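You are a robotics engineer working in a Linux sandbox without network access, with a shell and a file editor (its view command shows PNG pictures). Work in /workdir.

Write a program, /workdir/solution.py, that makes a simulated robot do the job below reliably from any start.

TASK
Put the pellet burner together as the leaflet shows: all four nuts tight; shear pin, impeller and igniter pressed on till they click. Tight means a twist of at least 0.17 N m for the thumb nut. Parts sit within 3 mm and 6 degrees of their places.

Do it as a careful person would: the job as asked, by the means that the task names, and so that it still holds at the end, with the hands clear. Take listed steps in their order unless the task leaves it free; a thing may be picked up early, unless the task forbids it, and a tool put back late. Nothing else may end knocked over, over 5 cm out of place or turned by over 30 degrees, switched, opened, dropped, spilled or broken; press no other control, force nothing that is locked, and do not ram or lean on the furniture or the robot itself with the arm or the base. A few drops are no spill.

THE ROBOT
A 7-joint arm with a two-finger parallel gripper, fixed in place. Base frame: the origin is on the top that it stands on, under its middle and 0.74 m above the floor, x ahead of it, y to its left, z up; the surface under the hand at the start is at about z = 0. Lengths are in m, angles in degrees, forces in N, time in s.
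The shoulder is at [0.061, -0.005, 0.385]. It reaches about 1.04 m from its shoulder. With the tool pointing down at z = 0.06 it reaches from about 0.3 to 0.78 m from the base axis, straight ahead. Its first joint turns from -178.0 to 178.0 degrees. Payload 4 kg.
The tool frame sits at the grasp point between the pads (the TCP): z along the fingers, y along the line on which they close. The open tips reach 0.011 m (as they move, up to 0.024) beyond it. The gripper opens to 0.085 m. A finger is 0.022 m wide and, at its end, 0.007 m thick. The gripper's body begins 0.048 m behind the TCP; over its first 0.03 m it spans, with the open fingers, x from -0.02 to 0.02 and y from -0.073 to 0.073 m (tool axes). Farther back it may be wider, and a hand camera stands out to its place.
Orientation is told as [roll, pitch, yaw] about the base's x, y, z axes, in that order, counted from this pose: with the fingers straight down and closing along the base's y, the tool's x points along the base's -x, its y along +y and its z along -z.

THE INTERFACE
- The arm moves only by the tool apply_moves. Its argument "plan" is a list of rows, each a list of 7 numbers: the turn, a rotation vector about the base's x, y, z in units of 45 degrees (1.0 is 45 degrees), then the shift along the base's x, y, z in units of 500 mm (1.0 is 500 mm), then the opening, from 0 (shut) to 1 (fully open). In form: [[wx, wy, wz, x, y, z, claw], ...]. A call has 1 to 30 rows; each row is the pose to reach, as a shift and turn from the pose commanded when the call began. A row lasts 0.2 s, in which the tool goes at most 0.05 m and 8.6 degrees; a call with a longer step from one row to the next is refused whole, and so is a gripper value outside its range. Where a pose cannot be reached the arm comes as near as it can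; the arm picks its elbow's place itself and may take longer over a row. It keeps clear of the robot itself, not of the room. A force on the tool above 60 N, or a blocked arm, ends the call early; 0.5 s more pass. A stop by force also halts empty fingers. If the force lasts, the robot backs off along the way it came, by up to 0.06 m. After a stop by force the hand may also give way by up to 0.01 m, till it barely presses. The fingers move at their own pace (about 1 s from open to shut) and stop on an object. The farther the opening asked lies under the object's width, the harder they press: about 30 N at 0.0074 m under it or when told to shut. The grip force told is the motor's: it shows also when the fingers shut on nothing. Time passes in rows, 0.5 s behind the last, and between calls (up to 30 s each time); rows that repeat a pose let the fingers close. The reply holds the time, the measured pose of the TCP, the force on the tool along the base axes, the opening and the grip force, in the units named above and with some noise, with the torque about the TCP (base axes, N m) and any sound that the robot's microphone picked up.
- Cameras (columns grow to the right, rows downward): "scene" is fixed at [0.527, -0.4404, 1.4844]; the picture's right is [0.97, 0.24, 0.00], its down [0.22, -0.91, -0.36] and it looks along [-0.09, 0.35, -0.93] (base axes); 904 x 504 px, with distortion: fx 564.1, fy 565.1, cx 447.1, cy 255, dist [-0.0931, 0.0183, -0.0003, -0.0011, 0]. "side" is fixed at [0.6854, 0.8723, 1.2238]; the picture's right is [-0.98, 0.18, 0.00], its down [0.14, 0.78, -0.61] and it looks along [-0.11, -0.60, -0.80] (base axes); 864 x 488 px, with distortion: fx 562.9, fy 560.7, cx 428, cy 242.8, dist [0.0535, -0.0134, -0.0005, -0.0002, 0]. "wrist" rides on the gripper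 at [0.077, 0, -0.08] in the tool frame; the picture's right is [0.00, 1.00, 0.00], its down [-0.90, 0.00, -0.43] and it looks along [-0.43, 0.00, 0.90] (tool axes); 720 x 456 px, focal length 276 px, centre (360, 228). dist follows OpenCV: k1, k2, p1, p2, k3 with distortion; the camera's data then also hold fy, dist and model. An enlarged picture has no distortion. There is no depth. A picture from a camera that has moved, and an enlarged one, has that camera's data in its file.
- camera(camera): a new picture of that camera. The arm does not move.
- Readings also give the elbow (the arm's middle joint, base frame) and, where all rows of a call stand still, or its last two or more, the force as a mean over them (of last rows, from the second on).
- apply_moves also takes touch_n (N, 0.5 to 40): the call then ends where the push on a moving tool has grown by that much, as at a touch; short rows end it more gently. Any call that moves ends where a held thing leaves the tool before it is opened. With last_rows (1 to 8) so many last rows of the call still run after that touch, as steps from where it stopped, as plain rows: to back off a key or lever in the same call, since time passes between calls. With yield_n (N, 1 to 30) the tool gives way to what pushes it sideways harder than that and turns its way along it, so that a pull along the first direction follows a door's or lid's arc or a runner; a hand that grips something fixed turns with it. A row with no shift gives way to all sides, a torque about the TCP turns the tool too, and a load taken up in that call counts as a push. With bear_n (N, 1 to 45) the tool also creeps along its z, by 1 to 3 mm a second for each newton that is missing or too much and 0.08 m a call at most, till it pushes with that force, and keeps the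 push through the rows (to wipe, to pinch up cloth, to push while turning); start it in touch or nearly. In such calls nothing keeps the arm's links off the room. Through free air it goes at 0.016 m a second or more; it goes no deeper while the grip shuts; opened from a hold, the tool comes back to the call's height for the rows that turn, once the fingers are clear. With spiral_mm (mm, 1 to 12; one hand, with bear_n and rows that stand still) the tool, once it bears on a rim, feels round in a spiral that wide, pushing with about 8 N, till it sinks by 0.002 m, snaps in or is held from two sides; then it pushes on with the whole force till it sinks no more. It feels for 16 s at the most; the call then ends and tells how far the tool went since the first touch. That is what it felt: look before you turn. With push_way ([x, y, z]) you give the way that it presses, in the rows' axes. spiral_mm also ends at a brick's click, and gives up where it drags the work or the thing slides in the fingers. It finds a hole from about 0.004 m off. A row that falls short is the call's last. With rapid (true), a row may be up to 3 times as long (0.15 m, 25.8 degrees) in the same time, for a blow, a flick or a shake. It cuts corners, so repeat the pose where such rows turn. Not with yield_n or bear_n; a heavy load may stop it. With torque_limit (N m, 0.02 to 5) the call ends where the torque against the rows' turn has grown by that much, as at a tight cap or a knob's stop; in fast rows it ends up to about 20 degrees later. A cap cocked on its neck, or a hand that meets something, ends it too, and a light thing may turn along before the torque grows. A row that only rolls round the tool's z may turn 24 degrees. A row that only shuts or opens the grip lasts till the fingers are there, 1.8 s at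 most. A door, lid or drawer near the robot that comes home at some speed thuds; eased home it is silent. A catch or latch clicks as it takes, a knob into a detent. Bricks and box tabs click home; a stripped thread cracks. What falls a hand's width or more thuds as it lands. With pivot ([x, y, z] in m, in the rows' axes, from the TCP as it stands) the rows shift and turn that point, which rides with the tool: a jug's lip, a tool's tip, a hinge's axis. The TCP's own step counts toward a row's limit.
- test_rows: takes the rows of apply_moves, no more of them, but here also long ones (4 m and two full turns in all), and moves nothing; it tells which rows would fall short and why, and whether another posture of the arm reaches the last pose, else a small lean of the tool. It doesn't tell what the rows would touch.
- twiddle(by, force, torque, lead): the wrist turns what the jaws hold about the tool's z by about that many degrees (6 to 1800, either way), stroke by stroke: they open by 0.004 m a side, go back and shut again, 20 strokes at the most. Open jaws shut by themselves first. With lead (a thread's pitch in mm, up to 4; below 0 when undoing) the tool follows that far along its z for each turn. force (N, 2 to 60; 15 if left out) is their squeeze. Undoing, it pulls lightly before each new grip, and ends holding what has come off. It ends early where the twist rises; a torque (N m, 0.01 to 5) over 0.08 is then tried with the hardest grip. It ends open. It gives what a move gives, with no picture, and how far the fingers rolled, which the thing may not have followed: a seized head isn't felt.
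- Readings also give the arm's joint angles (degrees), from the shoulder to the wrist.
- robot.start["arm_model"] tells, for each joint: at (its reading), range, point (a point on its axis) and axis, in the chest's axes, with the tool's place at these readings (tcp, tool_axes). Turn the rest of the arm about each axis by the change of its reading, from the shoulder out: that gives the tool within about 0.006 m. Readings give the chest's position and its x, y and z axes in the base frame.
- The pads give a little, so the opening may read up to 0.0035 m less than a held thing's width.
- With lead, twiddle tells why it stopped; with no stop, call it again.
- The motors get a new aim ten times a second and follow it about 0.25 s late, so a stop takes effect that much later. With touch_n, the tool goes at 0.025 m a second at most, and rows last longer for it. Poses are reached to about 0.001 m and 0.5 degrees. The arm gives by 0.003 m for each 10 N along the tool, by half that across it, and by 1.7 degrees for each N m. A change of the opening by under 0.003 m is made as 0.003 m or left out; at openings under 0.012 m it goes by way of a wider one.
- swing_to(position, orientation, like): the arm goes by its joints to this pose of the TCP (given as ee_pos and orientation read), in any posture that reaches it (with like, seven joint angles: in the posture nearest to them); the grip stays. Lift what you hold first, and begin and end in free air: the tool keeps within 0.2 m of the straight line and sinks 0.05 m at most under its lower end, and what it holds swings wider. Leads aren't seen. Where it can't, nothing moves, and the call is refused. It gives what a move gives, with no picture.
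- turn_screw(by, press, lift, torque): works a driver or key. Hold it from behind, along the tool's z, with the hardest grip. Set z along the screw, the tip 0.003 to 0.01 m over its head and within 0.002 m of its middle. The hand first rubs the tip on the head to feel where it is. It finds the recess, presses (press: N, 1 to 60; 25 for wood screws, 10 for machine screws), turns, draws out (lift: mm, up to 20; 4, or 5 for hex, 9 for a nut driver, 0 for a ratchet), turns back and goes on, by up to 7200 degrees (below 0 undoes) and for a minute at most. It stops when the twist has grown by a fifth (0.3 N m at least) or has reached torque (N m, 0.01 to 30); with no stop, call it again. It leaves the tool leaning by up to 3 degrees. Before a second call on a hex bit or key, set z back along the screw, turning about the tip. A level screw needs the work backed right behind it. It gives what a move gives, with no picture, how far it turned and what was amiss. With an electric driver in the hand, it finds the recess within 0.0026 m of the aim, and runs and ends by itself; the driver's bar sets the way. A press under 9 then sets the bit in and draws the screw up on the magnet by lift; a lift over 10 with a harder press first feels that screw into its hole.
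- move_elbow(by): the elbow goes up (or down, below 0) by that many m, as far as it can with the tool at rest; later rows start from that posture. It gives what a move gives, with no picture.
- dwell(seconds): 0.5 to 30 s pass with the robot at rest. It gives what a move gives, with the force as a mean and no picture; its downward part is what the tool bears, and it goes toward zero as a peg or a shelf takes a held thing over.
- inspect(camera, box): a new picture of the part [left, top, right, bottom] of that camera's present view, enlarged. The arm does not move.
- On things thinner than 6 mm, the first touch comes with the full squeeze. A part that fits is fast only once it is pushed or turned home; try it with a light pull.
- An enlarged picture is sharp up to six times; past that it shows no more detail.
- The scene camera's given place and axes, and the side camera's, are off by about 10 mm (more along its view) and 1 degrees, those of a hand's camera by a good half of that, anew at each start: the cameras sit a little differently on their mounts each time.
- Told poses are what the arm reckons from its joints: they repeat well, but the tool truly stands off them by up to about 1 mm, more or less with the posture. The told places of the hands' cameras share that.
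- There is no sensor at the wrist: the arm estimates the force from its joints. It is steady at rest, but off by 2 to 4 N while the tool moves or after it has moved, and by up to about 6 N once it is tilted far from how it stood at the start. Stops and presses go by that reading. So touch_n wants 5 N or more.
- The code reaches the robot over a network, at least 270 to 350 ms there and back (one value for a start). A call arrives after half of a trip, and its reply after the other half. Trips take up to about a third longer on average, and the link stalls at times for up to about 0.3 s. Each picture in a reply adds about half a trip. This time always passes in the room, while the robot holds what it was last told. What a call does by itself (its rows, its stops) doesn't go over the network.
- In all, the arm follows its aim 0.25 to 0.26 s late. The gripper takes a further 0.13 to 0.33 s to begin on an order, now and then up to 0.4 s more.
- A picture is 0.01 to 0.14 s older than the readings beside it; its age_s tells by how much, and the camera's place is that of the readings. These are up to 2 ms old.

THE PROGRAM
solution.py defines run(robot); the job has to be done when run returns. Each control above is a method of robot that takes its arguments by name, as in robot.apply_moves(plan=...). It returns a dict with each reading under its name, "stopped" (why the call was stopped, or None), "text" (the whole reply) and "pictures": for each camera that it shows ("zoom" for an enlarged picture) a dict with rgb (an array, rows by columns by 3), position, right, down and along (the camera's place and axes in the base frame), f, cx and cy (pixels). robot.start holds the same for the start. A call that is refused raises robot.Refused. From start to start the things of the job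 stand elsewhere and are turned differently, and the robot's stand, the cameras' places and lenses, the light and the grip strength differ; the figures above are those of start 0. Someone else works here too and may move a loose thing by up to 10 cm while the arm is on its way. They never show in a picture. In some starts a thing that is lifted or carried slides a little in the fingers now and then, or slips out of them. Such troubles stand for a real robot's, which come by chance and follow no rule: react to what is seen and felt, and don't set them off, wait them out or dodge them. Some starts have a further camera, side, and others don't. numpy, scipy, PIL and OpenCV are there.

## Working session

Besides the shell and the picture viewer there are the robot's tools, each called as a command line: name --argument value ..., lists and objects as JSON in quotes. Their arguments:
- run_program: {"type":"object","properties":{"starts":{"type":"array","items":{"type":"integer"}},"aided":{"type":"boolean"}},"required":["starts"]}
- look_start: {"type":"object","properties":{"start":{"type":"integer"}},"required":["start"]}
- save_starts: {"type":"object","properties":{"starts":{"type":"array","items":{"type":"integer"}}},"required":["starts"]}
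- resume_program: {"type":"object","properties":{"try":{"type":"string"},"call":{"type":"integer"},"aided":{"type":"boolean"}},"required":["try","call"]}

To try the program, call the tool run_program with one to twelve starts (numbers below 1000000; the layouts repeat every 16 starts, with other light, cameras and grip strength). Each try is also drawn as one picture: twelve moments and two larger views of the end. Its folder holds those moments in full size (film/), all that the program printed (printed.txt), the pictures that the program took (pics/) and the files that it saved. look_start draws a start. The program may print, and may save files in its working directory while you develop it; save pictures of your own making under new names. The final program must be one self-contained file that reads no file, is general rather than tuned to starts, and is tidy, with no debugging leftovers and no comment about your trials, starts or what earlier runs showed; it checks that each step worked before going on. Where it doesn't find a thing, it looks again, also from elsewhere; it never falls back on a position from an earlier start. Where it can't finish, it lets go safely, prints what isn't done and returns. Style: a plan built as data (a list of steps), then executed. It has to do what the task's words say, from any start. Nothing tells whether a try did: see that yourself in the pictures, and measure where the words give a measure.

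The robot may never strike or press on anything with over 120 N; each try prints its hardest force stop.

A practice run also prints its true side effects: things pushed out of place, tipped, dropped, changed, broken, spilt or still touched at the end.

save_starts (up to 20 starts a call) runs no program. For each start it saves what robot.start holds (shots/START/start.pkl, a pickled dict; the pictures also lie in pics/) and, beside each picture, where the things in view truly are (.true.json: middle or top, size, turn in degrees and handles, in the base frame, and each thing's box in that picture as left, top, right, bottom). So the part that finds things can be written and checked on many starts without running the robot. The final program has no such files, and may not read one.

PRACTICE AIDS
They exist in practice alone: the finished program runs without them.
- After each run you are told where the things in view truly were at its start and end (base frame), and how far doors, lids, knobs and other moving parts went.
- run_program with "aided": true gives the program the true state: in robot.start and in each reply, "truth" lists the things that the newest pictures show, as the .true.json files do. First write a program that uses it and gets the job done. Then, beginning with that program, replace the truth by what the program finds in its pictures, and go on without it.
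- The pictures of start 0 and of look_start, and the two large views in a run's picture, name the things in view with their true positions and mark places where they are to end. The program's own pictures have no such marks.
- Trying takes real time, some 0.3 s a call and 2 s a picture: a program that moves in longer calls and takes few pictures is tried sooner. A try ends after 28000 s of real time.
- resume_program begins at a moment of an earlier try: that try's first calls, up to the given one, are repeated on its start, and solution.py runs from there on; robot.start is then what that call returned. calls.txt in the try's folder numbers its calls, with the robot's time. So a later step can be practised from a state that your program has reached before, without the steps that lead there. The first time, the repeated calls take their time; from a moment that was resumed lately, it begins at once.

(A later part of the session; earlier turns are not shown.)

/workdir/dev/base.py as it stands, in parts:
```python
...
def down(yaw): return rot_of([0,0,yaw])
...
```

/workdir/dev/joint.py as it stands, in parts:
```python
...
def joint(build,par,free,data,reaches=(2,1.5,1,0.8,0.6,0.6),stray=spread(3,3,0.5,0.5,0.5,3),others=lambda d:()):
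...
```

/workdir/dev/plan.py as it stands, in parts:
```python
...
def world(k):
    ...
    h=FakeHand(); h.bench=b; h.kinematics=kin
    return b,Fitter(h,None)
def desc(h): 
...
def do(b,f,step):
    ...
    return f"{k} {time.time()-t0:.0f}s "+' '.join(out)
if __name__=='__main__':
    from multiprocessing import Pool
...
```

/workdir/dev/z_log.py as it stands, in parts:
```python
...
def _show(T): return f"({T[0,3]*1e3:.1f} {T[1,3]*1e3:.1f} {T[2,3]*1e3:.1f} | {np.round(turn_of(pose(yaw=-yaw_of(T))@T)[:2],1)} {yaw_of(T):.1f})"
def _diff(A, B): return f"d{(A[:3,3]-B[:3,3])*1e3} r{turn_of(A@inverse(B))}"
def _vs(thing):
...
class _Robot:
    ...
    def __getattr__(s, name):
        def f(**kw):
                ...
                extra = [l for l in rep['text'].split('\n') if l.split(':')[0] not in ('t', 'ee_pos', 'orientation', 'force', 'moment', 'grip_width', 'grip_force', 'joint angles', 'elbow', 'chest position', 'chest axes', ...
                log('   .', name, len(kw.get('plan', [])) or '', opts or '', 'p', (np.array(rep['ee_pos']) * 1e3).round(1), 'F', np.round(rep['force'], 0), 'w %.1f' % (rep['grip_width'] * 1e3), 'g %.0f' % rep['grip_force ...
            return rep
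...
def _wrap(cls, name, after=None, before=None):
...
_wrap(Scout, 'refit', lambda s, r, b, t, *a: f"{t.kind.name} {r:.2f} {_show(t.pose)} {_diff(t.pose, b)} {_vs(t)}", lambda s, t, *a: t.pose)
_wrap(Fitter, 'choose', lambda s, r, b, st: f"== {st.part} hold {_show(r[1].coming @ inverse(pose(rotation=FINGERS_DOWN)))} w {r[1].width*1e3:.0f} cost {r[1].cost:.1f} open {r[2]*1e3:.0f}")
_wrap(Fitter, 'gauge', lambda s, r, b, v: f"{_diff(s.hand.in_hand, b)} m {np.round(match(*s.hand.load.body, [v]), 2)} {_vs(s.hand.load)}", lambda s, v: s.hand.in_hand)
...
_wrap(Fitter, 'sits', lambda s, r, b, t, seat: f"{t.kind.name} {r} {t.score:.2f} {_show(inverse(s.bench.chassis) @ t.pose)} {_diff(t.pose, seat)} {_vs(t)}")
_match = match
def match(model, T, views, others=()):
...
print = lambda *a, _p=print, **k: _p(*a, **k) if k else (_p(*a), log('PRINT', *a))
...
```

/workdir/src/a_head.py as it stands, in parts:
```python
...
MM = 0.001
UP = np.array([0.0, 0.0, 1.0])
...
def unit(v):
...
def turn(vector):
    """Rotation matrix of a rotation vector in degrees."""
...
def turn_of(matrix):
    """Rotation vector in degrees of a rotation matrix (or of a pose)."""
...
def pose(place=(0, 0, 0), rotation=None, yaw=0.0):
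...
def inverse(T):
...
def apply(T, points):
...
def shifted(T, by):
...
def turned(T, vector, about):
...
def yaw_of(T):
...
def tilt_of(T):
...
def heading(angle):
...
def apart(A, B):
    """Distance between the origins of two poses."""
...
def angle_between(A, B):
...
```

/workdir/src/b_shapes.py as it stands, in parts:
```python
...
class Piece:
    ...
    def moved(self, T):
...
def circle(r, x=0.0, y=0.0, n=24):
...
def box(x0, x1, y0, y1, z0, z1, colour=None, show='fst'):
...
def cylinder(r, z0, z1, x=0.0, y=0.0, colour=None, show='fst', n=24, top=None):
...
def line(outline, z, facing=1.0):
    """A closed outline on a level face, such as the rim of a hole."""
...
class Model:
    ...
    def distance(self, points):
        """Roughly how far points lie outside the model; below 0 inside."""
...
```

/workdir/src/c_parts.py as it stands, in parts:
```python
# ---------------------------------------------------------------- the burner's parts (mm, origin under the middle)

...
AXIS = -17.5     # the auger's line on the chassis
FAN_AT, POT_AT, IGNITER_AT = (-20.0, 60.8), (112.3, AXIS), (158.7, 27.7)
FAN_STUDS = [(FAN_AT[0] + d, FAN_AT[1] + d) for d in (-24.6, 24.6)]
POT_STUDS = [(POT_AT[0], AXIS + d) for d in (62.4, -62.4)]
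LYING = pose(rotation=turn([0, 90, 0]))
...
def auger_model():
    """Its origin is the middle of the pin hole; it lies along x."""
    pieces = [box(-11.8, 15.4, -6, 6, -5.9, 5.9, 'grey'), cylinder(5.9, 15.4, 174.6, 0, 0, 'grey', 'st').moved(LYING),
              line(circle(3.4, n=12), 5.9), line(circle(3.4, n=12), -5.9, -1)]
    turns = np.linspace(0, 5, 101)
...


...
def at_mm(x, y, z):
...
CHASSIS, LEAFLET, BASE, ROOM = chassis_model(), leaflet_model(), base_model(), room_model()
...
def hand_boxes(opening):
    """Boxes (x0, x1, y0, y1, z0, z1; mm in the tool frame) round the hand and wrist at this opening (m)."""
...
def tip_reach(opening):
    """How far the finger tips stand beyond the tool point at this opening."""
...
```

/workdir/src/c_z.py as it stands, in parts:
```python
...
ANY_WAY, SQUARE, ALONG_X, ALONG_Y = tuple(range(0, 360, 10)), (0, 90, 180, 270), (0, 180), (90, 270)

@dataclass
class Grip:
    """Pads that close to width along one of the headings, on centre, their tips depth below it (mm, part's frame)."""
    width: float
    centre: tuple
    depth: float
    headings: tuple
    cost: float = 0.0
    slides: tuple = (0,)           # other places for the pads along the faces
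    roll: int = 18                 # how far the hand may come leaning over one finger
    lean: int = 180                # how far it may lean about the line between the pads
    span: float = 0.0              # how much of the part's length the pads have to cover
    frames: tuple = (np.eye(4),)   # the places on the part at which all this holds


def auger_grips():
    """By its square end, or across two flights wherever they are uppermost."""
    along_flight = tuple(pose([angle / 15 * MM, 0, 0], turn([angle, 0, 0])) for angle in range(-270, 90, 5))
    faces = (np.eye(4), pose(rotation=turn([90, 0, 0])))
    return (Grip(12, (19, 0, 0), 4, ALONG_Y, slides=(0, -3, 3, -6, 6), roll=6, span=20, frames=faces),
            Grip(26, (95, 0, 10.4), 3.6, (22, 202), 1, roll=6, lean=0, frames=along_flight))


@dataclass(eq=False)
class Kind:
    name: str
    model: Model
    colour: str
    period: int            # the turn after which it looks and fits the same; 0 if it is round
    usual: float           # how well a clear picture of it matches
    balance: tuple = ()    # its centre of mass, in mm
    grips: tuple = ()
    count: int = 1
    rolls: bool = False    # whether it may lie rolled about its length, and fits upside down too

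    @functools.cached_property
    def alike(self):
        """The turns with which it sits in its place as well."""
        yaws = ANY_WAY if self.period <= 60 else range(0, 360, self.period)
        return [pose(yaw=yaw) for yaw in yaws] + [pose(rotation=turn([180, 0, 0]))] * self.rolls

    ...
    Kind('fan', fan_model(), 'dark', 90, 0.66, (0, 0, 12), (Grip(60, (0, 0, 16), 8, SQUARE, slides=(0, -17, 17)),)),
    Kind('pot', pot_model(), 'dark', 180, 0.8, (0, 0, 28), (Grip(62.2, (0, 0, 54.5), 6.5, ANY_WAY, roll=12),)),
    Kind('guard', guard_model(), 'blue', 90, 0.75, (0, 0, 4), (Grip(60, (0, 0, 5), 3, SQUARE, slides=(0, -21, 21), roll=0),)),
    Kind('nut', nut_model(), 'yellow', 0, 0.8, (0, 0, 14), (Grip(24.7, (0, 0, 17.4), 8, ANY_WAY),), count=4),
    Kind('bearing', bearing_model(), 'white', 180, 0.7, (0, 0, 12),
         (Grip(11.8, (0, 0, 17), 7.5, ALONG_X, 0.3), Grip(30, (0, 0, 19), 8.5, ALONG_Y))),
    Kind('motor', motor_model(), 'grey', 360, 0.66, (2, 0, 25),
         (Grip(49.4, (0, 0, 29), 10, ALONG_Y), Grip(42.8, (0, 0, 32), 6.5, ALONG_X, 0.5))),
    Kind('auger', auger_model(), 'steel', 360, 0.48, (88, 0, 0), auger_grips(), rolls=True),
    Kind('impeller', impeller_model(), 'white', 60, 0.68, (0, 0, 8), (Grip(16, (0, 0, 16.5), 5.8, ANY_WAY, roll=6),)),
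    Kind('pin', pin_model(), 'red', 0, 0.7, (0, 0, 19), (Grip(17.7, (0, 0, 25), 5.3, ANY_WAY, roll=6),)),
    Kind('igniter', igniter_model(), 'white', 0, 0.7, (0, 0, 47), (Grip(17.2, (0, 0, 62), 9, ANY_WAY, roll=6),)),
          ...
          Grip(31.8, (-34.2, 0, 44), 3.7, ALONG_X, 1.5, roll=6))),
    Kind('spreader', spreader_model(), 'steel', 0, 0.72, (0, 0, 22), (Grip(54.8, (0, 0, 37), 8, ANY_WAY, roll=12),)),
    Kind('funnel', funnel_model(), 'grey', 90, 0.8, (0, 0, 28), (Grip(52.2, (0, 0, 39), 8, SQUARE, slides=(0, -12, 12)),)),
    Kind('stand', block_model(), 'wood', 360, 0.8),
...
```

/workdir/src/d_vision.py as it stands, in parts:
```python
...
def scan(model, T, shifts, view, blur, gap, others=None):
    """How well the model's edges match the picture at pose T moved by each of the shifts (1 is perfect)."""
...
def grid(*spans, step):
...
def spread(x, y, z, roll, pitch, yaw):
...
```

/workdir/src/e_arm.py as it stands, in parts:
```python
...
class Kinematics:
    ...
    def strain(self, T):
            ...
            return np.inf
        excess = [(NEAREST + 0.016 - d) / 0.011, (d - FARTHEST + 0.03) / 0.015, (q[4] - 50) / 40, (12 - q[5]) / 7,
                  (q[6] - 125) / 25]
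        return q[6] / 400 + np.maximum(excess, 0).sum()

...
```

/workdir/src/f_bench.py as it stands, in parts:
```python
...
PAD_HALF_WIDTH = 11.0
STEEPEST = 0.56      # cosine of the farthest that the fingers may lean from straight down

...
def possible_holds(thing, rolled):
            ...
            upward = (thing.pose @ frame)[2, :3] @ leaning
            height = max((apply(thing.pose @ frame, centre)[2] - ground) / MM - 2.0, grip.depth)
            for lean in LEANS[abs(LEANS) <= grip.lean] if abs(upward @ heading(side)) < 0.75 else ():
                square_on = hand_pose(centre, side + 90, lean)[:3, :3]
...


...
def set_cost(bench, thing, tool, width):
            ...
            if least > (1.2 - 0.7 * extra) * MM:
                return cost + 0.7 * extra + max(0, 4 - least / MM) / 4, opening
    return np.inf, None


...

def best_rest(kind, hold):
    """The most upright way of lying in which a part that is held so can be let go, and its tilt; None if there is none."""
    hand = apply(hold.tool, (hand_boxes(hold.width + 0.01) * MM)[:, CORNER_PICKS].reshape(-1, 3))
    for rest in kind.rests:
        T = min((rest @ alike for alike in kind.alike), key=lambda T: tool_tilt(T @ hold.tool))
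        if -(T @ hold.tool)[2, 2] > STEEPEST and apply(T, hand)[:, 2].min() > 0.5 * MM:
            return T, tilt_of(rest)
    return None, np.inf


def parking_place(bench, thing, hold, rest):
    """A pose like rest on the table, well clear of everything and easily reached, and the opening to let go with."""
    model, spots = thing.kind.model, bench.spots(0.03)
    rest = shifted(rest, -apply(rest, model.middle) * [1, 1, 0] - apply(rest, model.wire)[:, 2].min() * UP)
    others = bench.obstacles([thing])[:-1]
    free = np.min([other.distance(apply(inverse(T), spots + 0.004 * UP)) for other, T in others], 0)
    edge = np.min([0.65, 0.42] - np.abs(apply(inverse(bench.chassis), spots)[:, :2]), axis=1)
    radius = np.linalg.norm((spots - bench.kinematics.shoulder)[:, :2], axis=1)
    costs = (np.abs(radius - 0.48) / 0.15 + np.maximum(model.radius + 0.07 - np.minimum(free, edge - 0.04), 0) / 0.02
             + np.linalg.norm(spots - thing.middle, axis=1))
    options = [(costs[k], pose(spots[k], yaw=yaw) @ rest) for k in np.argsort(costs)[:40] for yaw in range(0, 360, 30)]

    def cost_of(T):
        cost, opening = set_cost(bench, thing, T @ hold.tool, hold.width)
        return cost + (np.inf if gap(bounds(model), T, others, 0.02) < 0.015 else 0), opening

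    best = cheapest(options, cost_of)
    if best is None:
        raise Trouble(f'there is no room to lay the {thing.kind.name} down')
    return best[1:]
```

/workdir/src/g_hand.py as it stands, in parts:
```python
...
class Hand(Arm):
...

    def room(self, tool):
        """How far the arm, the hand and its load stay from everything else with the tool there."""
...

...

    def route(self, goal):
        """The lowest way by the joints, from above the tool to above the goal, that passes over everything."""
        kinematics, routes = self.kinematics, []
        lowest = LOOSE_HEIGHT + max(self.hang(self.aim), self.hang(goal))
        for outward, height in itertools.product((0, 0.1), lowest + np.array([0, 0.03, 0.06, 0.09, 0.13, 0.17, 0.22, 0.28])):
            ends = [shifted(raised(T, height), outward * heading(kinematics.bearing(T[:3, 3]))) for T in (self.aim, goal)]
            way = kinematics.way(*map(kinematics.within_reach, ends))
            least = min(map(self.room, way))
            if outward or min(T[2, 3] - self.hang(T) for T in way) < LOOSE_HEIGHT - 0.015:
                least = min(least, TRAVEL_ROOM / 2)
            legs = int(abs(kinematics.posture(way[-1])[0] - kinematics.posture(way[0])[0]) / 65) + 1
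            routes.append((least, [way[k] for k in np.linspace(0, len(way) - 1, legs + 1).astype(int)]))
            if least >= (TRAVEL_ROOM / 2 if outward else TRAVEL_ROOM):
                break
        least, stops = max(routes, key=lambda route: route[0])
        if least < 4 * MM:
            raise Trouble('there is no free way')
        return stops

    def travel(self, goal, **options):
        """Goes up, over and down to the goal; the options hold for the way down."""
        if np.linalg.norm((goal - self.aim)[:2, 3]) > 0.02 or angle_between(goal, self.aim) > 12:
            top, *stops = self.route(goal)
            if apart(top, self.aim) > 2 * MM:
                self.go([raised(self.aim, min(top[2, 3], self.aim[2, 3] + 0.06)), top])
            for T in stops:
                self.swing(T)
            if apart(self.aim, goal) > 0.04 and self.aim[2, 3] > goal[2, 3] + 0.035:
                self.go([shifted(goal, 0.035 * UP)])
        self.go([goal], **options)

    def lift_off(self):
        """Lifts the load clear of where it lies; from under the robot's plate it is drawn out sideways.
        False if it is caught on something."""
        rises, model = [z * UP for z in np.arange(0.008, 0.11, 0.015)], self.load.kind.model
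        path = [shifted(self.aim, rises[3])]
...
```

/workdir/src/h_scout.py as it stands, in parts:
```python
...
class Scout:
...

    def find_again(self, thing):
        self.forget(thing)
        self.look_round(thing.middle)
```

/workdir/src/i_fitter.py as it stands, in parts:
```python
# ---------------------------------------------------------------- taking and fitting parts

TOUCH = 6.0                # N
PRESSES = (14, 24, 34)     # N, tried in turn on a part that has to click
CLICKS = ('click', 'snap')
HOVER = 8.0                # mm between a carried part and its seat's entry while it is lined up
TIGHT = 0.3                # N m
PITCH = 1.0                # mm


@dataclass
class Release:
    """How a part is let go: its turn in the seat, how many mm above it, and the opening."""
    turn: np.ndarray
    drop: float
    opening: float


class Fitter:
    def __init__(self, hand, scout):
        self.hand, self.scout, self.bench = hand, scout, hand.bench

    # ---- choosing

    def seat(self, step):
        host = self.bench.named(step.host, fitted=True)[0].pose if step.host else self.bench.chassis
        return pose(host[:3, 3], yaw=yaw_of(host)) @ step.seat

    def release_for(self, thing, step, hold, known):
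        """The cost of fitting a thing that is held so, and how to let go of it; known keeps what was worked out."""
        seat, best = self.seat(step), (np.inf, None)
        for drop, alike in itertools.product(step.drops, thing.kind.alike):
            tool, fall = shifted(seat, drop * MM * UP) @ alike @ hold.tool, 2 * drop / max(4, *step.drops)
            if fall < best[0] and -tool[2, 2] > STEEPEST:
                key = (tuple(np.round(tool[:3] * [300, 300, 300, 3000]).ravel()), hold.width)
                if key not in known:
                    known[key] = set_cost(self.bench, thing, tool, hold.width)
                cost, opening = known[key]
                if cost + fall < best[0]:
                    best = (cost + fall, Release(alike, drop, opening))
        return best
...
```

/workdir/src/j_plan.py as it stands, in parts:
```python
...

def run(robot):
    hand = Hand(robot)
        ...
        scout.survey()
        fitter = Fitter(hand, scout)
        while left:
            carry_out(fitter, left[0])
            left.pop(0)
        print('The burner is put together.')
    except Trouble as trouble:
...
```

```bash
cd /workdir; cp -r src /tmp/src_013; dev/ed.sh <<'E'
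sub('src/c_parts.py','''box(-11.8, 15.4, -6, 6, -5.9, 5.9, 'grey'), cylinder(5.9, 15.4, 174.6, 0, 0, 'grey', 'st').moved(LYING),
              line(circle(3.4, n=12), 5.9), line(circle(3.4, n=12), -5.9, -1)]''','''box(-11.8, 15.9, -6, 6, -5.9, 5.9, 'grey'), cylinder(5.9, 15.9, 174.4, 0, 0, 'grey', 'st').moved(LYING),
              line(circle(3.3, n=12), 5.9), line(circle(3.3, n=12), -5.9, -1)]''')
sub('src/c_z.py',"'grey', 360, 0.66, (2, 0, 25)","'grey', 360, 0.76, (2, 0, 25)")
sub('src/c_z.py',"""(0, 0, 14), (Grip(24.7, (0, 0, 17.4), 8, ANY_WAY),), count=4),""","""(0, 0, 15),
         (Grip(24.7, (0, 0, 17.4), 8, ANY_WAY), Grip(13.2, (0, 0, 5), 5, ANY_WAY, 1, roll=0)), count=4),""")
sub('src/c_z.py',"""(0, 0, 8), (Grip(16, (0, 0, 16.5), 5.8, ANY_WAY, roll=6),)),""","""(0, 0, 8),
         (Grip(16, (0, 0, 16.5), 5.8, ANY_WAY, roll=6), Grip(52.4, (0, 0, 4.8), 5, tuple(range(0, 360, 60)), 4, roll=0))),""")
sub('src/c_z.py',"""(0, 0, 19), (Grip(17.7, (0, 0, 25), 5.3, ANY_WAY, roll=6),)),""","""(0, 0, 22),
         (Grip(17.7, (0, 0, 25), 5.3, ANY_WAY, roll=6), Grip(5.2, (0, 0, 8), 7, ANY_WAY, 1, roll=0))),""")
sub('src/c_z.py',"""(0, 0, 22), (Grip(54.8, (0, 0, 37), 8, ANY_WAY, roll=12),)),""","""(0, 0, 22),
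         (Grip(54.8, (0, 0, 37), 8, ANY_WAY, roll=12), Grip(62.4, (0, 0, 10), 6, ANY_WAY, 3, roll=0))),""")
sub('src/c_z.py',"""(0, 0, 28), (Grip(52.2, (0, 0, 39), 8, SQUARE, slides=(0, -12, 12)),)),""","""(0, 0, 28),
         (Grip(52.2, (0, 0, 39), 8, SQUARE, slides=(0, -12, 12)), Grip(23.5, (0, 0, 4), 4, SQUARE, 2, roll=0))),""")

sub('src/e_arm.py','''        excess = [(NEAREST + 0.016 - d) / 0.011, (d - FARTHEST + 0.03) / 0.015, (q[4] - 50) / 40, (12 - q[5]) / 7,
                  (q[6] - 125) / 25]
        return q[6] / 400 + np.maximum(excess, 0).sum()''','''        excess = [(NEAREST + 0.018 - d) / 0.01, (d - FARTHEST + 0.03) / 0.018, (q[4] - 45) / 40, (13 - q[5]) / 6,
                  (q[6] - 115) / 32]
        return q[6] / 400 + (np.maximum(excess, 0) ** 2).sum()''')

sub('src/f_bench.py','''            height = max((apply(thing.pose @ frame, centre)[2] - ground) / MM - 2.0, grip.depth)
''','''            height = (apply(thing.pose @ frame, centre)[2] - ground) / MM - 1.9
''')
sub('src/f_bench.py','''return cost + 0.7 * extra + max(0, 4 - least / MM) / 4, opening''','''return cost + 0.7 * extra + max(0, 4 - least / MM) ** 2 / 7, opening''')
cut('src/f_bench.py','def best_rest(',None,'''def best_rest(kind, hold):
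    """How a part that is held so is best let go on the table, to lie as nearly upright as can be; and the cost of that."""
    hand = apply(hold.tool, (hand_boxes(hold.width + 0.01) * MM)[:, CORNER_PICKS].reshape(-1, 3))
    options = []
    for rest in kind.rests:
        T = min((rest @ alike for alike in kind.alike), key=lambda T: tool_tilt(T @ hold.tool))
        short = max(0.0, tool_tilt(T @ hold.tool) - 50)
        T = pose(rotation=turn(short * unit(np.cross(UP, (T @ hold.tool)[:3, 2])))) @ T
        T = shifted(T, -apply(T, kind.model.middle) * [1, 1, 0] - apply(T, kind.model.wire)[:, 2].min() * UP)
        fall = max(0.0, 1.0 - apply(T, hand)[:, 2].min() / MM)
        if short < (42 if 45 < tilt_of(rest) < 135 else 3) and fall < 8:
            cost = tilt_of(rest) / 5 + tool_tilt(T @ hold.tool) / 12 + short / 4 + fall
            options.append((cost, shifted(T, fall * MM * UP), short + fall < 1))
    return min(options, key=lambda option: option[0], default=(np.inf, None, False))


def crowding(bench, thing, spots):
    """What speaks against having the thing at each of these spots of the table."""
    others = bench.obstacles([thing])[:-1]
    free = np.min([other.distance(apply(inverse(T), spots + 0.004 * UP)) for other, T in others], 0)
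    edge = np.min([0.65, 0.42] - np.abs(apply(inverse(bench.chassis), spots)[:, :2]), axis=1)
    radius = np.linalg.norm((spots - bench.kinematics.shoulder)[:, :2], axis=1)
    return np.abs(radius - 0.48) / 0.15 + np.maximum(thing.kind.model.radius + 0.07 - np.minimum(free, edge - 0.04), 0) / 0.02


def free_round(bench, thing, T):
    """How far the thing, at pose T, would be from everything but the table."""
    return gap(bounds(thing.kind.model), shifted(T, 2 * MM * UP), bench.obstacles([thing])[:-1], 0.02)


def parking_place(bench, thing, hold, rest, next_holds):
    """A pose like rest on the table, clear of everything and in easy reach, from where the thing can be taken with one
    of the next holds, if there are any; and the opening to let go with."""
    spots = bench.spots(0.03)
    costs = crowding(bench, thing, spots) + np.linalg.norm(spots - thing.middle, axis=1)
    options = [(costs[k], pose(spots[k], yaw=yaw) @ rest) for k in np.argsort(costs)[:80:2] for yaw in range(0, 360, 30)]

    def cost_of(T):
        cost, opening = set_cost(bench, thing, T @ hold.tool, hold.width)
        if np.isinf(cost) or free_round(bench, thing, T) < 0.015:
            return np.inf, None
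        thing.pose = T
        taken = any(pick_cost(bench, thing, other)[0] < 2 for other in next_holds)
        return cost + 5 * (bool(next_holds) and not taken), opening

    best = cheapest(options, cost_of)
    if best is None:
        raise Trouble(f'there is no room to lay the {thing.kind.name} down')
    return best[1:]


# ---------------------------------------------------------------- working with the finger tips

def fingertip_poses(bench, point):
    """Poses of the shut hand with the lowest edge of its tips at the point, and what speaks against each."""
    bearing = bench.kinematics.bearing(point)
    for side, lean in itertools.product(range(-120, 121, 30), (0, -6, -12, -20, -30, 12, 25)):
        tool = hand_pose(point, bearing + side, lean) @ pose([np.sign(lean) * PAD_HALF_WIDTH * MM, 0, -tip_reach(0)])
        yield abs(lean) / 10 + bench.kinematics.lift_strain(tool), tool


def best_push(bench, thing):
    """The tool's pose at the start of a push that takes the thing to a freer place, and the shift of that push."""
    options, low = [], thing.corners[:, 2].min()
    for angle, length in itertools.product(range(0, 360, 20), (0.035, 0.07)):
        way = heading(angle)
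        gaps = [free_round(bench, thing, shifted(thing.pose, share * length * way)) for share in (0.35, 0.7, 1)]
        if min(gaps) > 0 and gaps[-1] > 5 * MM:
            behind = thing.middle + (((thing.corners - thing.middle) @ way).min() - 0.018) * way
            crowded = crowding(bench, thing, (thing.middle + length * way)[None] * [1, 1, 0])[0]
            for cost, tool in fingertip_poses(bench, np.r_[behind[:2], low + 4 * MM]):
                options.append((crowded + cost / 2, (tool, (length + 0.006) * way)))

    def cost_of(option):
        tool, shift = option
        coming = min(bench.hand_gap(backed(tool, distance), 0) for distance in (0, 0.02, 0.04, 0.08))
        clear = coming > 2 * MM and min(bench.hand_gap(shifted(tool, share * shift), 0, [thing]) for share in (0.5, 1)) > 2 * MM
        return bench.kinematics.strain(shifted(tool, shift)) if clear and bench.arm_gap(tool) > 0.01 else np.inf, None

    best = cheapest(options, cost_of)
    if best is None:
        raise Trouble(f'the {thing.kind.name} can be neither held nor pushed')
    return best[1]


def best_stroke(bench, nut):
    """The poses of the tool along the longest clockwise stroke that it can give the nut."""
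    grip = nut.kind.grips[0]
    head, best = apply(nut.pose, np.array(grip.centre) * MM), (0, None)
    for lean, side in itertools.product(range(0, 30, 4), (0, -30, 30, -60, 60)):
        reach = pose([0, 0, 6 * MM - tip_reach(grip.width * MM)])
        arc = [hand_pose(head, bench.kinematics.bearing(head) + side + angle, -lean) @ reach for angle in range(75, -76, -15)]
        if 10 - lean / 4 > best[0]:
            free = [max(map(bench.kinematics.strain, (T, backed(T, 0.03)))) < 2.5
                    and bench.hand_gap(shifted(T, -7 * MM * UP), grip.width * MM + STROKE_PLAY, [nut]) > 2 * MM for T in arc]
            for good, run in itertools.groupby(zip(free, arc), key=lambda pair: pair[0]):
                poses = [T for _, T in run]
                if good and len(poses) > 2 and len(poses) - 1 - lean / 4 > best[0]:
                    best = (len(poses) - 1 - lean / 4, poses[:len(poses) - 1 + len(poses) % 2])
    if best[1] is None:
        raise Trouble('there is no room to turn the nut')
    return best[1]
''')
sub('src/f_bench.py','''STEEPEST = 0.56 ''','''STROKE_PLAY = 0.009  # by which the fingers open between two strokes on a nut
STEEPEST = 0.56 ''')

cut('src/g_hand.py','    def route(self, goal):','    def lift_off(self):','''    def route(self, goal):
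        """The lowest way that passes over everything: poses to rise through, to swing through and to come down through."""
        kinematics, routes = self.kinematics, []
        heights = LOOSE_HEIGHT + max(self.hang(self.aim), self.hang(goal)) + np.array([0, 0.03, 0.06, 0.09, 0.13, 0.17, 0.22, 0.28])
        for outward, height in itertools.product((0, -0.12, 0.1, -0.25), heights):
            tops = [kinematics.within_reach(raised(T, height)) for T in (self.aim, goal)]
            ends = [kinematics.within_reach(shifted(T, outward * heading(kinematics.bearing(T[:3, 3])))) for T in tops]
            way = kinematics.way(*ends)
            aside = [T for top, end in zip(tops, ends) if outward for T in strides([end, top], 0.03, 90)]
            least = min(map(self.room, way + aside))
            if outward or min(T[2, 3] - self.hang(T) for T in way) < LOOSE_HEIGHT - 0.015:
                least = min(least, TRAVEL_ROOM / 2)
            legs = int(abs(kinematics.posture(way[-1])[0] - kinematics.posture(way[0])[0]) / 65) + 1
            swings = [way[k] for k in np.linspace(0, len(way) - 1, legs + 1).astype(int)[1:]]
            routes.append((least, [tops[0], ends[0]], swings, tops[1]))
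            if least >= (TRAVEL_ROOM / 2 if outward else TRAVEL_ROOM):
                break
        least, *legs = max(routes, key=lambda route: route[0])
        if least < 2 * MM:
            raise Trouble('there is no free way')
        return legs

    def travel(self, goal, **options):
        """Goes up, over and down to the goal; the options hold for the way down."""
        if np.linalg.norm((goal - self.aim)[:2, 3]) > 0.02 or angle_between(goal, self.aim) > 12:
            rise, swings, top = self.route(goal)
            if apart(rise[-1], self.aim) > 2 * MM:
                self.go([raised(self.aim, min(rise[0][2, 3], self.aim[2, 3] + 0.06)), *rise])
            for T in swings:
                self.swing(T)
            if apart(self.aim, goal) > 0.04:
                self.go([top, raised(goal, min(top[2, 3], goal[2, 3] + 0.035))])
        self.go([goal], **options)

''')

cut('src/i_fitter.py','# ----------',None,'''# ---------------------------------------------------------------- taking and fitting parts

TOUCH = 6.0                # N
PRESSES = (18, 28, 38)     # N, tried in turn on a part that has to click
CLICKS = ('click', 'snap')
HOVER = 8.0                # mm between a carried part and its seat's entry while it is lined up
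TIGHT = 0.27               # N m
PITCH = 1.0                # mm


@dataclass
class Release:
    """How a part is let go: its turn in the seat, how many mm above it, and the opening."""
    turn: np.ndarray
    drop: float
    opening: float


class Fitter:
    """Carries out one step of the plan.  After a Trouble, fit goes on from wherever the part then is."""

    def __init__(self, hand, scout, step):
        self.hand, self.scout, self.bench, self.step = hand, scout, hand.bench, step
        self.parkings = self.entries = self.fastenings = 0

    def fit(self):
        step = self.step
        waiting = [thing for thing in self.bench.named(step.part) if self.in_place(thing, step.tight)]
        if waiting and not self.hand.load and self.fastenings < 2:
            thing = waiting[0]
        else:
            self.take()
            thing, self.fastenings = self.put_in(), 0
        self.check(thing, step.tight)
        if step.fasten:
            self.fastenings += 1
            getattr(self, step.fasten)(thing)
            self.check(thing, 0)
        thing.pose = shifted(self.seated_like(thing), (thing.pose - self.seat())[:3, 3] * [1, 1, 0])
        thing.seated = inverse(self.bench.chassis) @ thing.pose

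    # ---- the seat

    def seat(self):
        hosts = self.bench.named(self.step.host, fitted=True)
        host = hosts[0].pose if hosts else self.bench.chassis
        return pose(host[:3, 3], yaw=yaw_of(host)) @ self.step.seat

    def mouth(self):
        """The seat, moved sideways under the hole of the step's guide."""
        guides, seat = self.bench.named(self.step.guide, fitted=True), self.seat()
        return shifted(seat, (guides[0].pose - seat)[:3, 3] * [1, 1, 0]) if guides else seat

    def seated_like(self, thing):
        """The pose in the seat that is headed as the thing is now."""
        seat = min((self.seat() @ alike for alike in thing.kind.alike), key=lambda T: angle_between(T, thing.pose))
        return turned(seat, turn_of(thing.pose @ inverse(seat)) * UP, seat[:3, 3])

    def height_of(self, thing):
        """How many mm the thing stands over its seat."""
        return (thing.pose - self.seat())[2, 3] / MM

    def in_place(self, thing, too_high):
        miss = (thing.pose - self.seat())[:3, 3] / MM
        miss[2] -= np.clip(miss[2], 0, too_high)
        seats = [self.seated_like(thing)] if thing.kind.period <= 60 else [self.seat() @ alike for alike in thing.kind.alike]
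        return np.linalg.norm(miss) < 2.6 and min(angle_between(T, thing.pose) for T in seats) < (8 if too_high else 5)

    def sight_seat(self, views):
        """Measures the chassis and the parts that the seat is on from here."""
        bench = self.bench
        others = [thing.body for thing in bench.things]
        bench.place_chassis(refine(CHASSIS, bench.chassis, views, spread(2, 2, 1, 0.02, 0.02, 0.3), (3, 2, 1.2, 0.8, 0.8), others))
        for host in bench.named(self.step.host, fitted=True) + bench.named(self.step.guide, fitted=True):
            host.pose = refine(*host.body, views, spread(0.7, 0.7, 0.2, 0.1, 0.1, 1), (2, 1.2, 0.8, 0.6), bench.bodies([host]))

    def check(self, thing, too_high):
        """Makes sure, by looking from here and if need be from elsewhere, that a part which has been let go is in place."""
        hand, model, guess = self.hand, thing.kind.model, self.seated_like(thing)
        lifts, others = np.arange(-2, 12, 0.7)[:, None] * MM * UP, self.bench.bodies([thing])
        for attempt in range(3):
            thing.pose = guess
            if attempt:
                hand.travel(hand.viewpoint(thing.middle, 0.22, attempt))
            view = hand.look(thing.corners, 0.012)
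            scores = scan(model, guess, lifts, view, MM, model.radius / 25, others) - 8 * abs(lifts[:, 2] - 0.6 * too_high * MM)
            thing.pose = refine(model, shifted(guess, lifts[scores.argmax()]), [view], spread(0.7, 0.7, 1.5, 1, 1, 2),
                                (2.5, 1.8, 1.2, 0.8, 0.8), others)
            thing.score = match(model, thing.pose, [view], others)[0] / thing.kind.usual
            if thing.score > LIKELY and self.in_place(thing, too_high):
                return
        self.scout.follow_up(thing)
        raise Trouble(f'the {thing.kind.name} does not sit in its place')

    # ---- choosing a hold

    def release_for(self, thing, hold, known):
        """The cost of fitting a thing that is held so, and how to let go of it; known keeps what was worked out."""
        seat, drops, best = self.seat(), self.step.drops, (np.inf, None)
        for drop, alike in itertools.product(drops, thing.kind.alike):
            tool, fall = shifted(seat, drop * MM * UP) @ alike @ hold.tool, 2 * drop / max(4, *drops)
            if fall < best[0] and -tool[2, 2] > STEEPEST:
                key = (tuple(np.round(tool[:3] * [300, 300, 300, 3000]).ravel()), hold.width)
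                if key not in known:
                    known[key] = set_cost(self.bench, thing, tool, hold.width)
                cost, opening = known[key]
                if cost + fall < best[0]:
                    best = (cost + fall, Release(alike, drop, opening))
        return best

    def release(self):
        """How to let go of the load in its seat; None if it cannot be fitted as it is held."""
        return self.release_for(self.hand.load, self.hand.hold(), {})[1]

    def choose(self):
        """The part for this step, a hold on it and the opening to come with.  If no hold lets it be fitted well,
        the hold is one with which it can be laid down better.  None if there is no hold at all."""
        known, things = {}, self.bench.named(self.step.part)

        def to_seat(option):
            later = self.release_for(*option, known)[0]
            cost, opening = pick_cost(self.bench, *option) if np.isfinite(later) else (np.inf, None)
            return cost + later, opening

        def to_table(option):
            later = best_rest(option[0].kind, option[1])[0]
            cost, opening = pick_cost(self.bench, *option) if np.isfinite(later) else (np.inf, None)
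            return cost + later, opening

        best = None
        for rolled in (False, True):
            if best is None or best[0] > 6:
                options = [(hold.cost, (thing, hold)) for thing in things for hold in possible_holds(thing, rolled)]
                best = cheapest(options, to_seat, best)
                best = cheapest([(cost + 7 + 5 * self.parkings, option) for cost, option in options], to_table, best)
        return best and (*best[1], best[2])

    def fitting_holds(self, thing):
        """Some of the best holds with which the thing, lying as it does, could be fitted."""
        known, holds = {}, sorted(possible_holds(thing, False), key=lambda hold: hold.cost)
        good = (hold for hold in holds if self.release_for(thing, hold, known)[0] < 5)
        return list(itertools.islice(good, 0, 72 if thing.kind.period <= 60 else 12, 6 if thing.kind.period <= 60 else 1))

    # ---- taking

    def take(self):
        """Ends with the part in the hand, held so that it can be fitted."""
        hand = self.hand
        if hand.load and hand.holds() and self.entries < 2 and self.release() and hand.lift_off():
            return
        for _ in range(5):
            self.free_hand()
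            if not self.bench.named(self.step.part):
                self.scout.survey(fallen=True)
            choice = self.choose()
            if choice is None:
                self.push_clear(self.bench.named(self.step.part)[0])
            else:
                self.fetch(*choice)
                if self.release():
                    return
        raise Trouble(f'the {self.step.part} cannot be held so that it fits')

    def reach_in(self, hover, tool):
        hand = self.hand
        hand.go([hover, between(hover, tool, 0.25)])
        if not hand.follow([tool], step=0.005, touch_n=TOUCH):
            hand.go([hover])
            self.scout.look_round(tool[:3, 3])
            raise Trouble('the fingers met something on their way')

    def fetch(self, thing, hold, opening):
        hand, name = self.hand, thing.kind.name
        hand.travel(hover_over(thing, thing.pose @ hold.coming))
        hand.grip(opening)
        if self.scout.refit(thing, hand.look(thing.corners, 0.03), 12 * MM) < LIKELY:
            self.scout.find_again(thing)
            raise Trouble(f'the {name} was not where it had been')
        cost, opening = pick_cost(self.bench, thing, hold, 0.2 * MM)
        if not np.isfinite(cost):
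            raise Trouble(f'the {name} needs another hold')
        if abs(opening - hand.opening) > MM:
            hand.grip(opening)
        tool = thing.pose @ hold.coming
        hover = hover_over(thing, tool)
        self.reach_in(hover, tool)
        miss = (inverse(hand.tool) @ tool)[:3, 3] * [1, 0, 1]
        hand.load_width, self.entries = hold.width, 0
        hand.grip(0.0)
        if not hand.holds():
            hand.grip(opening)
            hand.go([hover])
            raise Trouble(f'the fingers did not close on the {name}')
        hand.load, hand.in_hand = thing, pose(miss) @ inverse(hold.tool)
        self.scout.in_stand.discard(name)
        if not hand.lift_off():
            raise Trouble(f'the {name} did not come up')
        self.gauge(hand.look(thing.corners, 0.015))

    def push_clear(self, thing):
        """Pushes a thing that cannot be held where it lies to a freer place."""
        hand = self.hand
        tool, shift = best_push(self.bench, thing)
        hand.travel(backed(tool, 0.08))
        hand.grip(0.0)
        self.reach_in(backed(tool, 0.08), tool)
        hand.follow([shifted(tool, shift)], step=0.005, touch_n=SNAG)
        thing.pose = shifted(thing.pose, (hand.tool - tool)[:3, 3] * [1, 1, 0] - 0.006 * unit(shift))
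        back = shifted(hand.aim, -0.006 * unit(shift))
        hand.go([back, backed(back, 0.08)])
        hand.grip(0.06)
        self.scout.follow_up(thing)

    def gauge(self, view):
        """Measures how the load lies in the fingers, where it may have slid."""
        hand, load = self.hand, self.hand.load
        model, axes, guess = load.kind.model, view.tool[:3, :3], view.tool @ hand.in_hand
        pads = apply(inverse(guess), view.tool[:3, 3] + 0.015 * axes[:, 2])
        shifts, slid = grid(0.012, 0, 0.012, step=MM) @ axes.T, guess
        for axis, angles in ((1, (5, 10, 16)), (0, (3, 6, 12, 18)), (2, (3, 6))):
            trials = []
            for angle in (0, *angles, *np.negative(angles)):
                T = turned(slid, angle * axes[:, axis], apply(slid, pads))
                scores = scan(model, T, shifts, view, MM, model.radius / 25, ()) - 4 * np.linalg.norm(shifts, axis=1)
                trials.append((scores.max() - abs(angle) / 400, shifted(T, shifts[scores.argmax()])))
            slid = max(trials, key=lambda trial: trial[0])[1]
        others = self.bench.bodies([load])
        fits = [refine(model, T, [view], stray, (2.5, 1.8, 1.2, 0.8, 0.6, 0.6), others, axes, pivot=pads)
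                for T, stray in ((guess, spread(1, 0.5, 0.4, 0.7, 1.2, 1)), (slid, spread(4, 1, 4, 2, 6, 2)))]
        scores = [match(model, T, [view], others)[0] / load.kind.usual for T in fits]
        best = int(scores[1] > scores[0] + 0.08)
        if scores[best] < 0.4:
            raise Trouble(f'the {load.kind.name} is not seen in the fingers')
        hand.in_hand, load.pose = inverse(view.tool) @ fits[best], fits[best]

    # ---- letting go

    def sink(self, by):
        """Lowers the load by that many mm, or until it bears."""
        hand = self.hand
        hand.follow([shifted(hand.aim, -by * MM * UP)], step=0.003, touch_n=TOUCH)
        if not hand.holds():
            raise Trouble(f'the {hand.load.kind.name} has left the fingers')

    def let_go(self, opening, back=0.02):
        hand, thing = self.hand, self.hand.load
        hand.load = None
        hand.grip(opening)
        hand.go([backed(hand.aim, back)], step=0.015)
        return thing

    def lay_aside(self):
        """Lays the load on a free place of the table, as nearly upright as its hold allows."""
        hand, load, hold = self.hand, self.hand.load, self.hand.hold()
        _, rest, stays = best_rest(load.kind, hold)
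        if rest is None:
            rest = shifted(load.pose, -load.middle * [1, 1, 0] - load.corners[:, 2].min() * UP)
        load.pose = pose(load.middle * [1, 1, 0]) @ rest
        place, opening = parking_place(self.bench, load, hold, rest, self.fitting_holds(load) if stays else [])
        hand.travel(shifted(place, 0.025 * UP) @ hold.tool)
        self.sink(28)
        self.parkings += 1
        self.scout.follow_up(self.let_go(opening, 0.05))

    def free_hand(self):
        """Gets rid of what the hand still holds, or finds what it has lost."""
        hand = self.hand
        if hand.load and hand.holds() and hand.lift_off():
            self.lay_aside()
        elif hand.load:
            self.scout.follow_up(self.let_go(min(hand.load_width + 0.01, FULL_OPENING), 0.04))

    # ---- putting in

    def line_up(self):
        """Brings the load over the mouth of its seat, and tells how to let go of it."""
        hand, load = self.hand, self.hand.load
        for _ in range(4):
            release = self.release()
            if release is None:
                raise Trouble(f'the {load.kind.name} cannot be fitted as it is held')
            above = at_mm(0, 0, self.step.entry + HOVER) @ release.turn
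            hand.travel(self.mouth() @ above @ inverse(hand.in_hand), touch_n=TOUCH + 3)
            close = hand.look(np.vstack([load.corners, load.corners - HOVER * MM * UP]), 0.008)
            self.gauge(close)
            self.sight_seat([close, hand.look()])
            wanted = self.mouth() @ above
            if apart(wanted, load.pose) < 2.5 * MM and angle_between(wanted, load.pose) < 2.5:
                return release
        raise Trouble(f'the {load.kind.name} does not come into line')

    def pass_down(self, over, start, end, low_enough):
        """Takes the load to start mm above the pose over and lowers it to end; on a rim it feels round for the way in.
        Tells whether it came low enough."""
        hand, load = self.hand, self.hand.load
        tool = shifted(over, start * MM * UP) @ inverse(hand.in_hand)
        hand.go([tool])
        hand.settle(tool)
        self.sink(self.height_of(load) - end)
        if self.height_of(load) > low_enough and self.step.feel:
            hand.send([hand.aim] * 2, bear_n=8, spiral_mm=3, push_way=[0, 0, -1])
            self.sink(self.height_of(load) - end)
        return self.height_of(load) <= low_enough

    def put_in(self):
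        """Lowers the load into its seat as far as it goes freely, and lets go of it."""
        hand, step = self.hand, self.step
        self.entries += 1
        for _ in range(3):
            release, hand.told = self.line_up(), ''
            start, through = max(step.entry, release.drop) + 2.5, True
            if step.guide:
                through = self.pass_down(self.mouth() @ release.turn, start, step.entry / 2, step.entry / 2 + 2)
                start = self.height_of(hand.load)
            if through and self.pass_down(self.seat() @ release.turn, start, release.drop or -2.5, release.drop + step.tight + 2):
                return self.let_go(release.opening)
            hand.go([shifted(hand.aim, (step.entry + HOVER - self.height_of(hand.load)) * MM * UP)], step=0.01)
        raise Trouble(f'the {step.part} does not go in')

    # ---- making fast

    def press_home(self, thing):
        """Presses on the part's top with the shut fingers until it clicks."""
        hand, bench = self.hand, self.bench
        if hand.was_told(*CLICKS):
            return
        height = self.height_of(thing)
        poses = fingertip_poses(bench, apply(thing.pose, thing.kind.model.high * UP))
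        best = cheapest([(cost + angle_between(T, hand.aim) / 200, T) for cost, T in poses],
                        lambda T: (0 if bench.hand_gap(shifted(T, -(height + 1) * MM * UP), 0, [thing]) > 3 * MM else np.inf, None))
        if best is None:
            raise Trouble(f'there is no room to press the {thing.kind.name}')
        tool = best[1]
        hand.go([backed(hand.aim, 0.015)])
        hand.travel(shifted(tool, 0.008 * UP))
        hand.grip(0.0)
        for force in PRESSES:
            if not hand.was_told(*CLICKS):
                hand.follow([shifted(tool, -(height + 3 + 0.35 * force) * MM * UP)], step=0.0015, touch_n=force)
        hand.go([shifted(tool, 0.015 * UP)])
        hand.grip(0.035)
        if not hand.was_told(*CLICKS):
            raise Trouble(f'the {thing.kind.name} does not click')

    def screw_down(self, nut):
        """Turns the nut down its stud, stroke by stroke, until two strokes in a row end at the full twist."""
        hand, stroke = self.hand, best_stroke(self.bench, nut)
        width, angle = nut.kind.grips[0].width * MM, 15 * (len(stroke) - 1)
        height, sunk, stops = self.height_of(nut), 0.0, 0
        hand.travel(backed(stroke[0], 0.03))
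        hand.grip(width + STROKE_PLAY)
        self.reach_in(backed(stroke[0], 0.03), stroke[0])
        while stops < 2 and sunk < height + 3:
            poses = [shifted(T, -min(sunk, height + 0.5) * MM * UP) for T in stroke]
            if angle_between(hand.aim, poses[0]) > 2:
                hand.go(poses[int(angle_between(hand.aim, poses[0]) / 15 + 0.5)::-1], angle=self.pace(stroke))
            hand.grip(0.0)
            near = sunk > height - 1.2
            whole = hand.follow(poses[1:], angle=4 if near else self.pace(stroke), torque_limit=TIGHT)
            turned_by = angle_between(hand.tool, poses[0])
            stops = 0 if whole else stops + 1 if turned_by < 40 else 1
            sunk += PITCH * turned_by / 360
            hand.grip(width + STROKE_PLAY)
        hand.go([backed(hand.aim, 0.025)])
        nut.pose = shifted(nut.pose, -min(sunk, height) * MM * UP)
        if stops < 2 or sunk < height - 1.5:
            raise Trouble('the nut does not come tight')

    @staticmethod
    def pace(stroke):
        return 22 if tool_tilt(stroke[0]) < 1 else 8
''')
sub('src/g_hand.py','''    def room(self, tool):''','''    def hold(self):
        return Hold(None, inverse(self.in_hand), self.load_width)

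    def room(self, tool):''')
sub('src/h_scout.py','''    def find_again(self, thing):
        self.forget(thing)
        self.look_round(thing.middle)''','''    def find_again(self, thing):
        self.forget(thing)
        self.look_round(thing.middle)

    def follow_up(self, thing):
        """Finds out from here how a thing lies that has just been let go or pushed, and looks for it if it is gone."""
        if self.refit(thing, self.hand.look(thing.corners, 0.02), 12 * MM) < LIKELY:
            self.find_again(thing)''')
cut('src/j_plan.py','@dataclass','def run(robot)','''@dataclass
class Step:
    part: str
    seat: np.ndarray        # on the host, or else on the chassis
    entry: float            # mm over the seat at which the part first meets something
    host: str = None
    guide: str = None       # a part whose hole it passes on its way to the seat
    fasten: str = None      # the method of Fitter that makes it fast
    tight: float = 0.0      # mm over the seat at which it may stand until then
    drops: tuple = (0,)     # mm over the seat at which it may be let go
    feel: bool = True       # whether it may be slid about on a rim to find the way in


PLAN = [
    Step('fan', at_mm(*FAN_AT, 0), 46),
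    Step('pot', at_mm(*POT_AT, -45), 45),
    Step('guard', at_mm(*FAN_AT, 25), 21),
    *(Step('nut', at_mm(*at, 33), 13, fasten='screw_down', tight=6.5) for at in FAN_STUDS),
    *(Step('nut', at_mm(*at, 3), 14.2, fasten='screw_down', tight=6.5) for at in POT_STUDS),
    Step('bearing', at_mm(-63.7, AXIS, 0), 7),
    Step('motor', at_mm(-145.6, AXIS, 0), 16.1),
    Step('auger', at_mm(43.1, 0, 18.4), 17, 'motor', drops=(0, 4, 6, 8, 10, 12, 14), feel=False),
    Step('impeller', at_mm(0, 6, 62.5), 12.1, 'motor', fasten='press_home', tight=3),
    Step('pin', at_mm(43.1, 0, 6.5), 17.8, 'motor', 'auger', fasten='press_home', tight=2.5),
    Step('cover', at_mm(12, AXIS, 0), 32),
    Step('igniter', at_mm(*IGNITER_AT, -48), 48, fasten='press_home', tight=8),
    Step('spreader', at_mm(0, 0, 50.8), 8.5, 'pot'),
    Step('funnel', at_mm(-34.2, 0, 39), 8, 'cover'),
]
ATTEMPTS = 10


def carry_out(fitter):
    for _ in range(ATTEMPTS):
        try:
            return fitter.fit()
        except Trouble as trouble:
            print(f'{fitter.step.part}: {trouble}')
    raise Trouble(f'the {fitter.step.part} could not be fitted')


def withdraw(hand, fitter):
    """Lays down what is held and takes the hand up and clear."""
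    with contextlib.suppress(Trouble):
        if hand.load and hand.holds():
            fitter.free_hand()
    with contextlib.suppress(Trouble):
        if hand.load:
            fitter.let_go(min(hand.load_width + 0.01, FULL_OPENING))
        hand.go([raised(hand.aim, hand.aim[2, 3] + 0.06), hand.kinematics.within_reach(raised(hand.aim, 0.3))])


''')
sub('src/j_plan.py','''        fitter = Fitter(hand, scout)
        while left:
            carry_out(fitter, left[0])
''','''        while left:
            fitter = Fitter(hand, scout, left[0])
            carry_out(fitter)
''')
cut('dev/z_log.py',"_wrap(Fitter, 'choose'","_match = match",'''_wrap(Fitter, 'choose', lambda s, r, b: f"== {s.step.part} " + (f"hold {_show(r[1].coming @ inverse(pose(rotation=FINGERS_DOWN)))} w {r[1].width*1e3:.0f} cost {r[1].cost:.1f} open {r[2]*1e3:.0f}" if r else 'NONE'))
_wrap(Fitter, 'gauge', lambda s, r, b, v: f"{_diff(s.hand.in_hand, b)} m {np.round(match(*s.hand.load.body, [v], s.bench.bodies([s.hand.load])), 2)} {_vs(s.hand.load)}", lambda s, v: s.hand.in_hand)
_wrap(Fitter, 'sight_seat', lambda s, r, b, v: f"{_diff(s.seat(), b)} mouth {(s.mouth()-s.seat())[:2,3]*1e3} m {np.round(match(CHASSIS, s.bench.chassis, v, [t.body for t in s.bench.things]), 2)}", lambda s, v: s.seat())
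_wrap(Fitter, 'sink', lambda s, r, b, by: f"by {by:.1f} -> {s.height_of(s.hand.load):.1f} off {(s.hand.load.pose - s.seat())[:2,3]*1e3}")
_wrap(Fitter, 'check', lambda s, r, b, t, th: f"sits {t.kind.name} {t.score:.2f} {_show(inverse(s.bench.chassis) @ t.pose)} {_diff(t.pose, s.seated_like(t))} {_vs(t)}")
_wrap(Fitter, 'push_clear', lambda s, r, b, t: '')
''')
sub('dev/z_log.py',"'F', np.round(rep['force'], 0),","'F', np.round(rep['force'], 0), 'Mz %.2f' % rep['moment'][2],")
sub('dev/joint.py',"rf'\\] (refit|sits) {name} (?:True )?","rf'(refit|sits) {name} (?:True )?")
E
cat dev/ed.sh; cat > dev/plan.py.new <<'E'
E
python - <<'E'
s=open('/workdir/dev/plan.py').read()
s=s.replace("return b,Fitter(h,None)","return b,h")
a=s.index('def do(');e=s.index("if __name__")
s=s[:a]+'''def do(b,f):
    s=''; step=f.step
    for _ in range(5):
        c=f.choose()
        if c is None:
            th=b.named(step.part)[0]
            try: tool,shift=best_push(b,th)
            except Trouble: return s+'NONE',None
            th.pose=shifted(th.pose,shift-0.006*unit(shift)); s+='PUSH>'; continue
        th,h,op=c
        c,rel=f.release_for(th,h,{})
        s+=desc(h)+(f"o{(op-h.width)*500:.0f}" if op-h.width<0.013 else '')
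        if rel: 
            th.pose=f.seat()@rel.turn
            if step.part=='nut':
                th.pose=shifted(th.pose,6*MM*UP)
                try: st=best_stroke(b,th); s+=f"s{15*(len(st)-1)}l{tool_tilt(st[0]):.0f}"
                except Trouble: s+='NOSTROKE'
                th.pose=shifted(th.pose,-6*MM*UP)
            th.seated=inverse(b.chassis)@th.pose
            return s+(f"d{rel.drop}" if rel.drop else '')+(f"c{c:.0f}" if c>1.5 else ''),th
        _,rest,stays=best_rest(th.kind,h); th.pose=pose(th.middle*[1,1,0])@rest
        th.pose,_=parking_place(b,th,h,rest,f.fitting_holds(th) if stays else []); s+=f'>PARK{tilt_of(rest):.0f}>'; f.parkings+=1
        if not stays:
            r=min(th.kind.rests,key=lambda r:abs(tilt_of(r)-tilt_of(th.pose))); ax=unit(np.cross(UP,th.pose[:3,2]))
            T=turned(th.pose,ax*(tilt_of(r)-tilt_of(th.pose)),th.middle); th.pose=T; th.pose=shifted(T,-th.corners[:,2].min()*UP)
    return s+'LOOP',None
def one(k,prep=None):
    b,h=world(k); out=[]; t0=time.time()
    for step in PLAN:
        f=Fitter(h,None,step)
        if not b.named(step.part): continue
        if prep: prep(b,step)
        s,th=do(b,f)
        if th is None and b.named(step.part):
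            th=b.named(step.part)[0]; th.pose=f.seat(); th.seated=inverse(b.chassis)@th.pose
        out.append(step.part[:3]+':'+s)
    return f"{k} {time.time()-t0:.0f}s "+' '.join(out)
'''+s[e:]
open('/workdir/dev/plan.py','w').write(s)
E
rm dev/plan.py.new; cd dev; timeout 550 python plan.py 0 4 8 12
```

```text
#!/bin/bash
# runs an edit script from stdin
cd /workdir/dev; (echo "from sub import *"; cat) | python -
0 63s fan:t0 pot:t5 gua:t0 nut:t0s150l0 nut:t0s150l0 nut:t0s150l0 nut:t12r18s150l8 bea:t0 mot:t0 aug:t5P imp:t5 pin:t5 cov:t30 ign:t8 spr:t16 fun:t20o5
4 46s fan:t20r6 pot:t5 gua:t12 nut:t0s150l0 nut:t0s150l0 nut:t5s150l0 nut:t25s150l8 bea:t12 mot:t8 aug:t0P>PARK0>t25d14c3 imp:t12 pin:t35 cov:t12 ign:t0 spr:t0 fun:t5
8 33s fan:t20 pot:t5 gua:t5 nut:t5s150l4 nut:t0s150l0 nut:t0s150l0 nut:t12s150l4 mot:t16 aug:t30P>PARK0>t10Pd4c2 imp:t16 pin:t35 cov:t12 ign:t0 spr:t0 fun:t12
12 36s fan:t20 pot:t12 gua:t0 nut:t0s150l0 nut:t16s150l0 nut:t20s150l0 nut:t20s150l24 bea:t0 mot:t8c2 aug:t0P imp:t2 pin:t2 cov:t5 ign:t5 spr:t5 fun:t0
```

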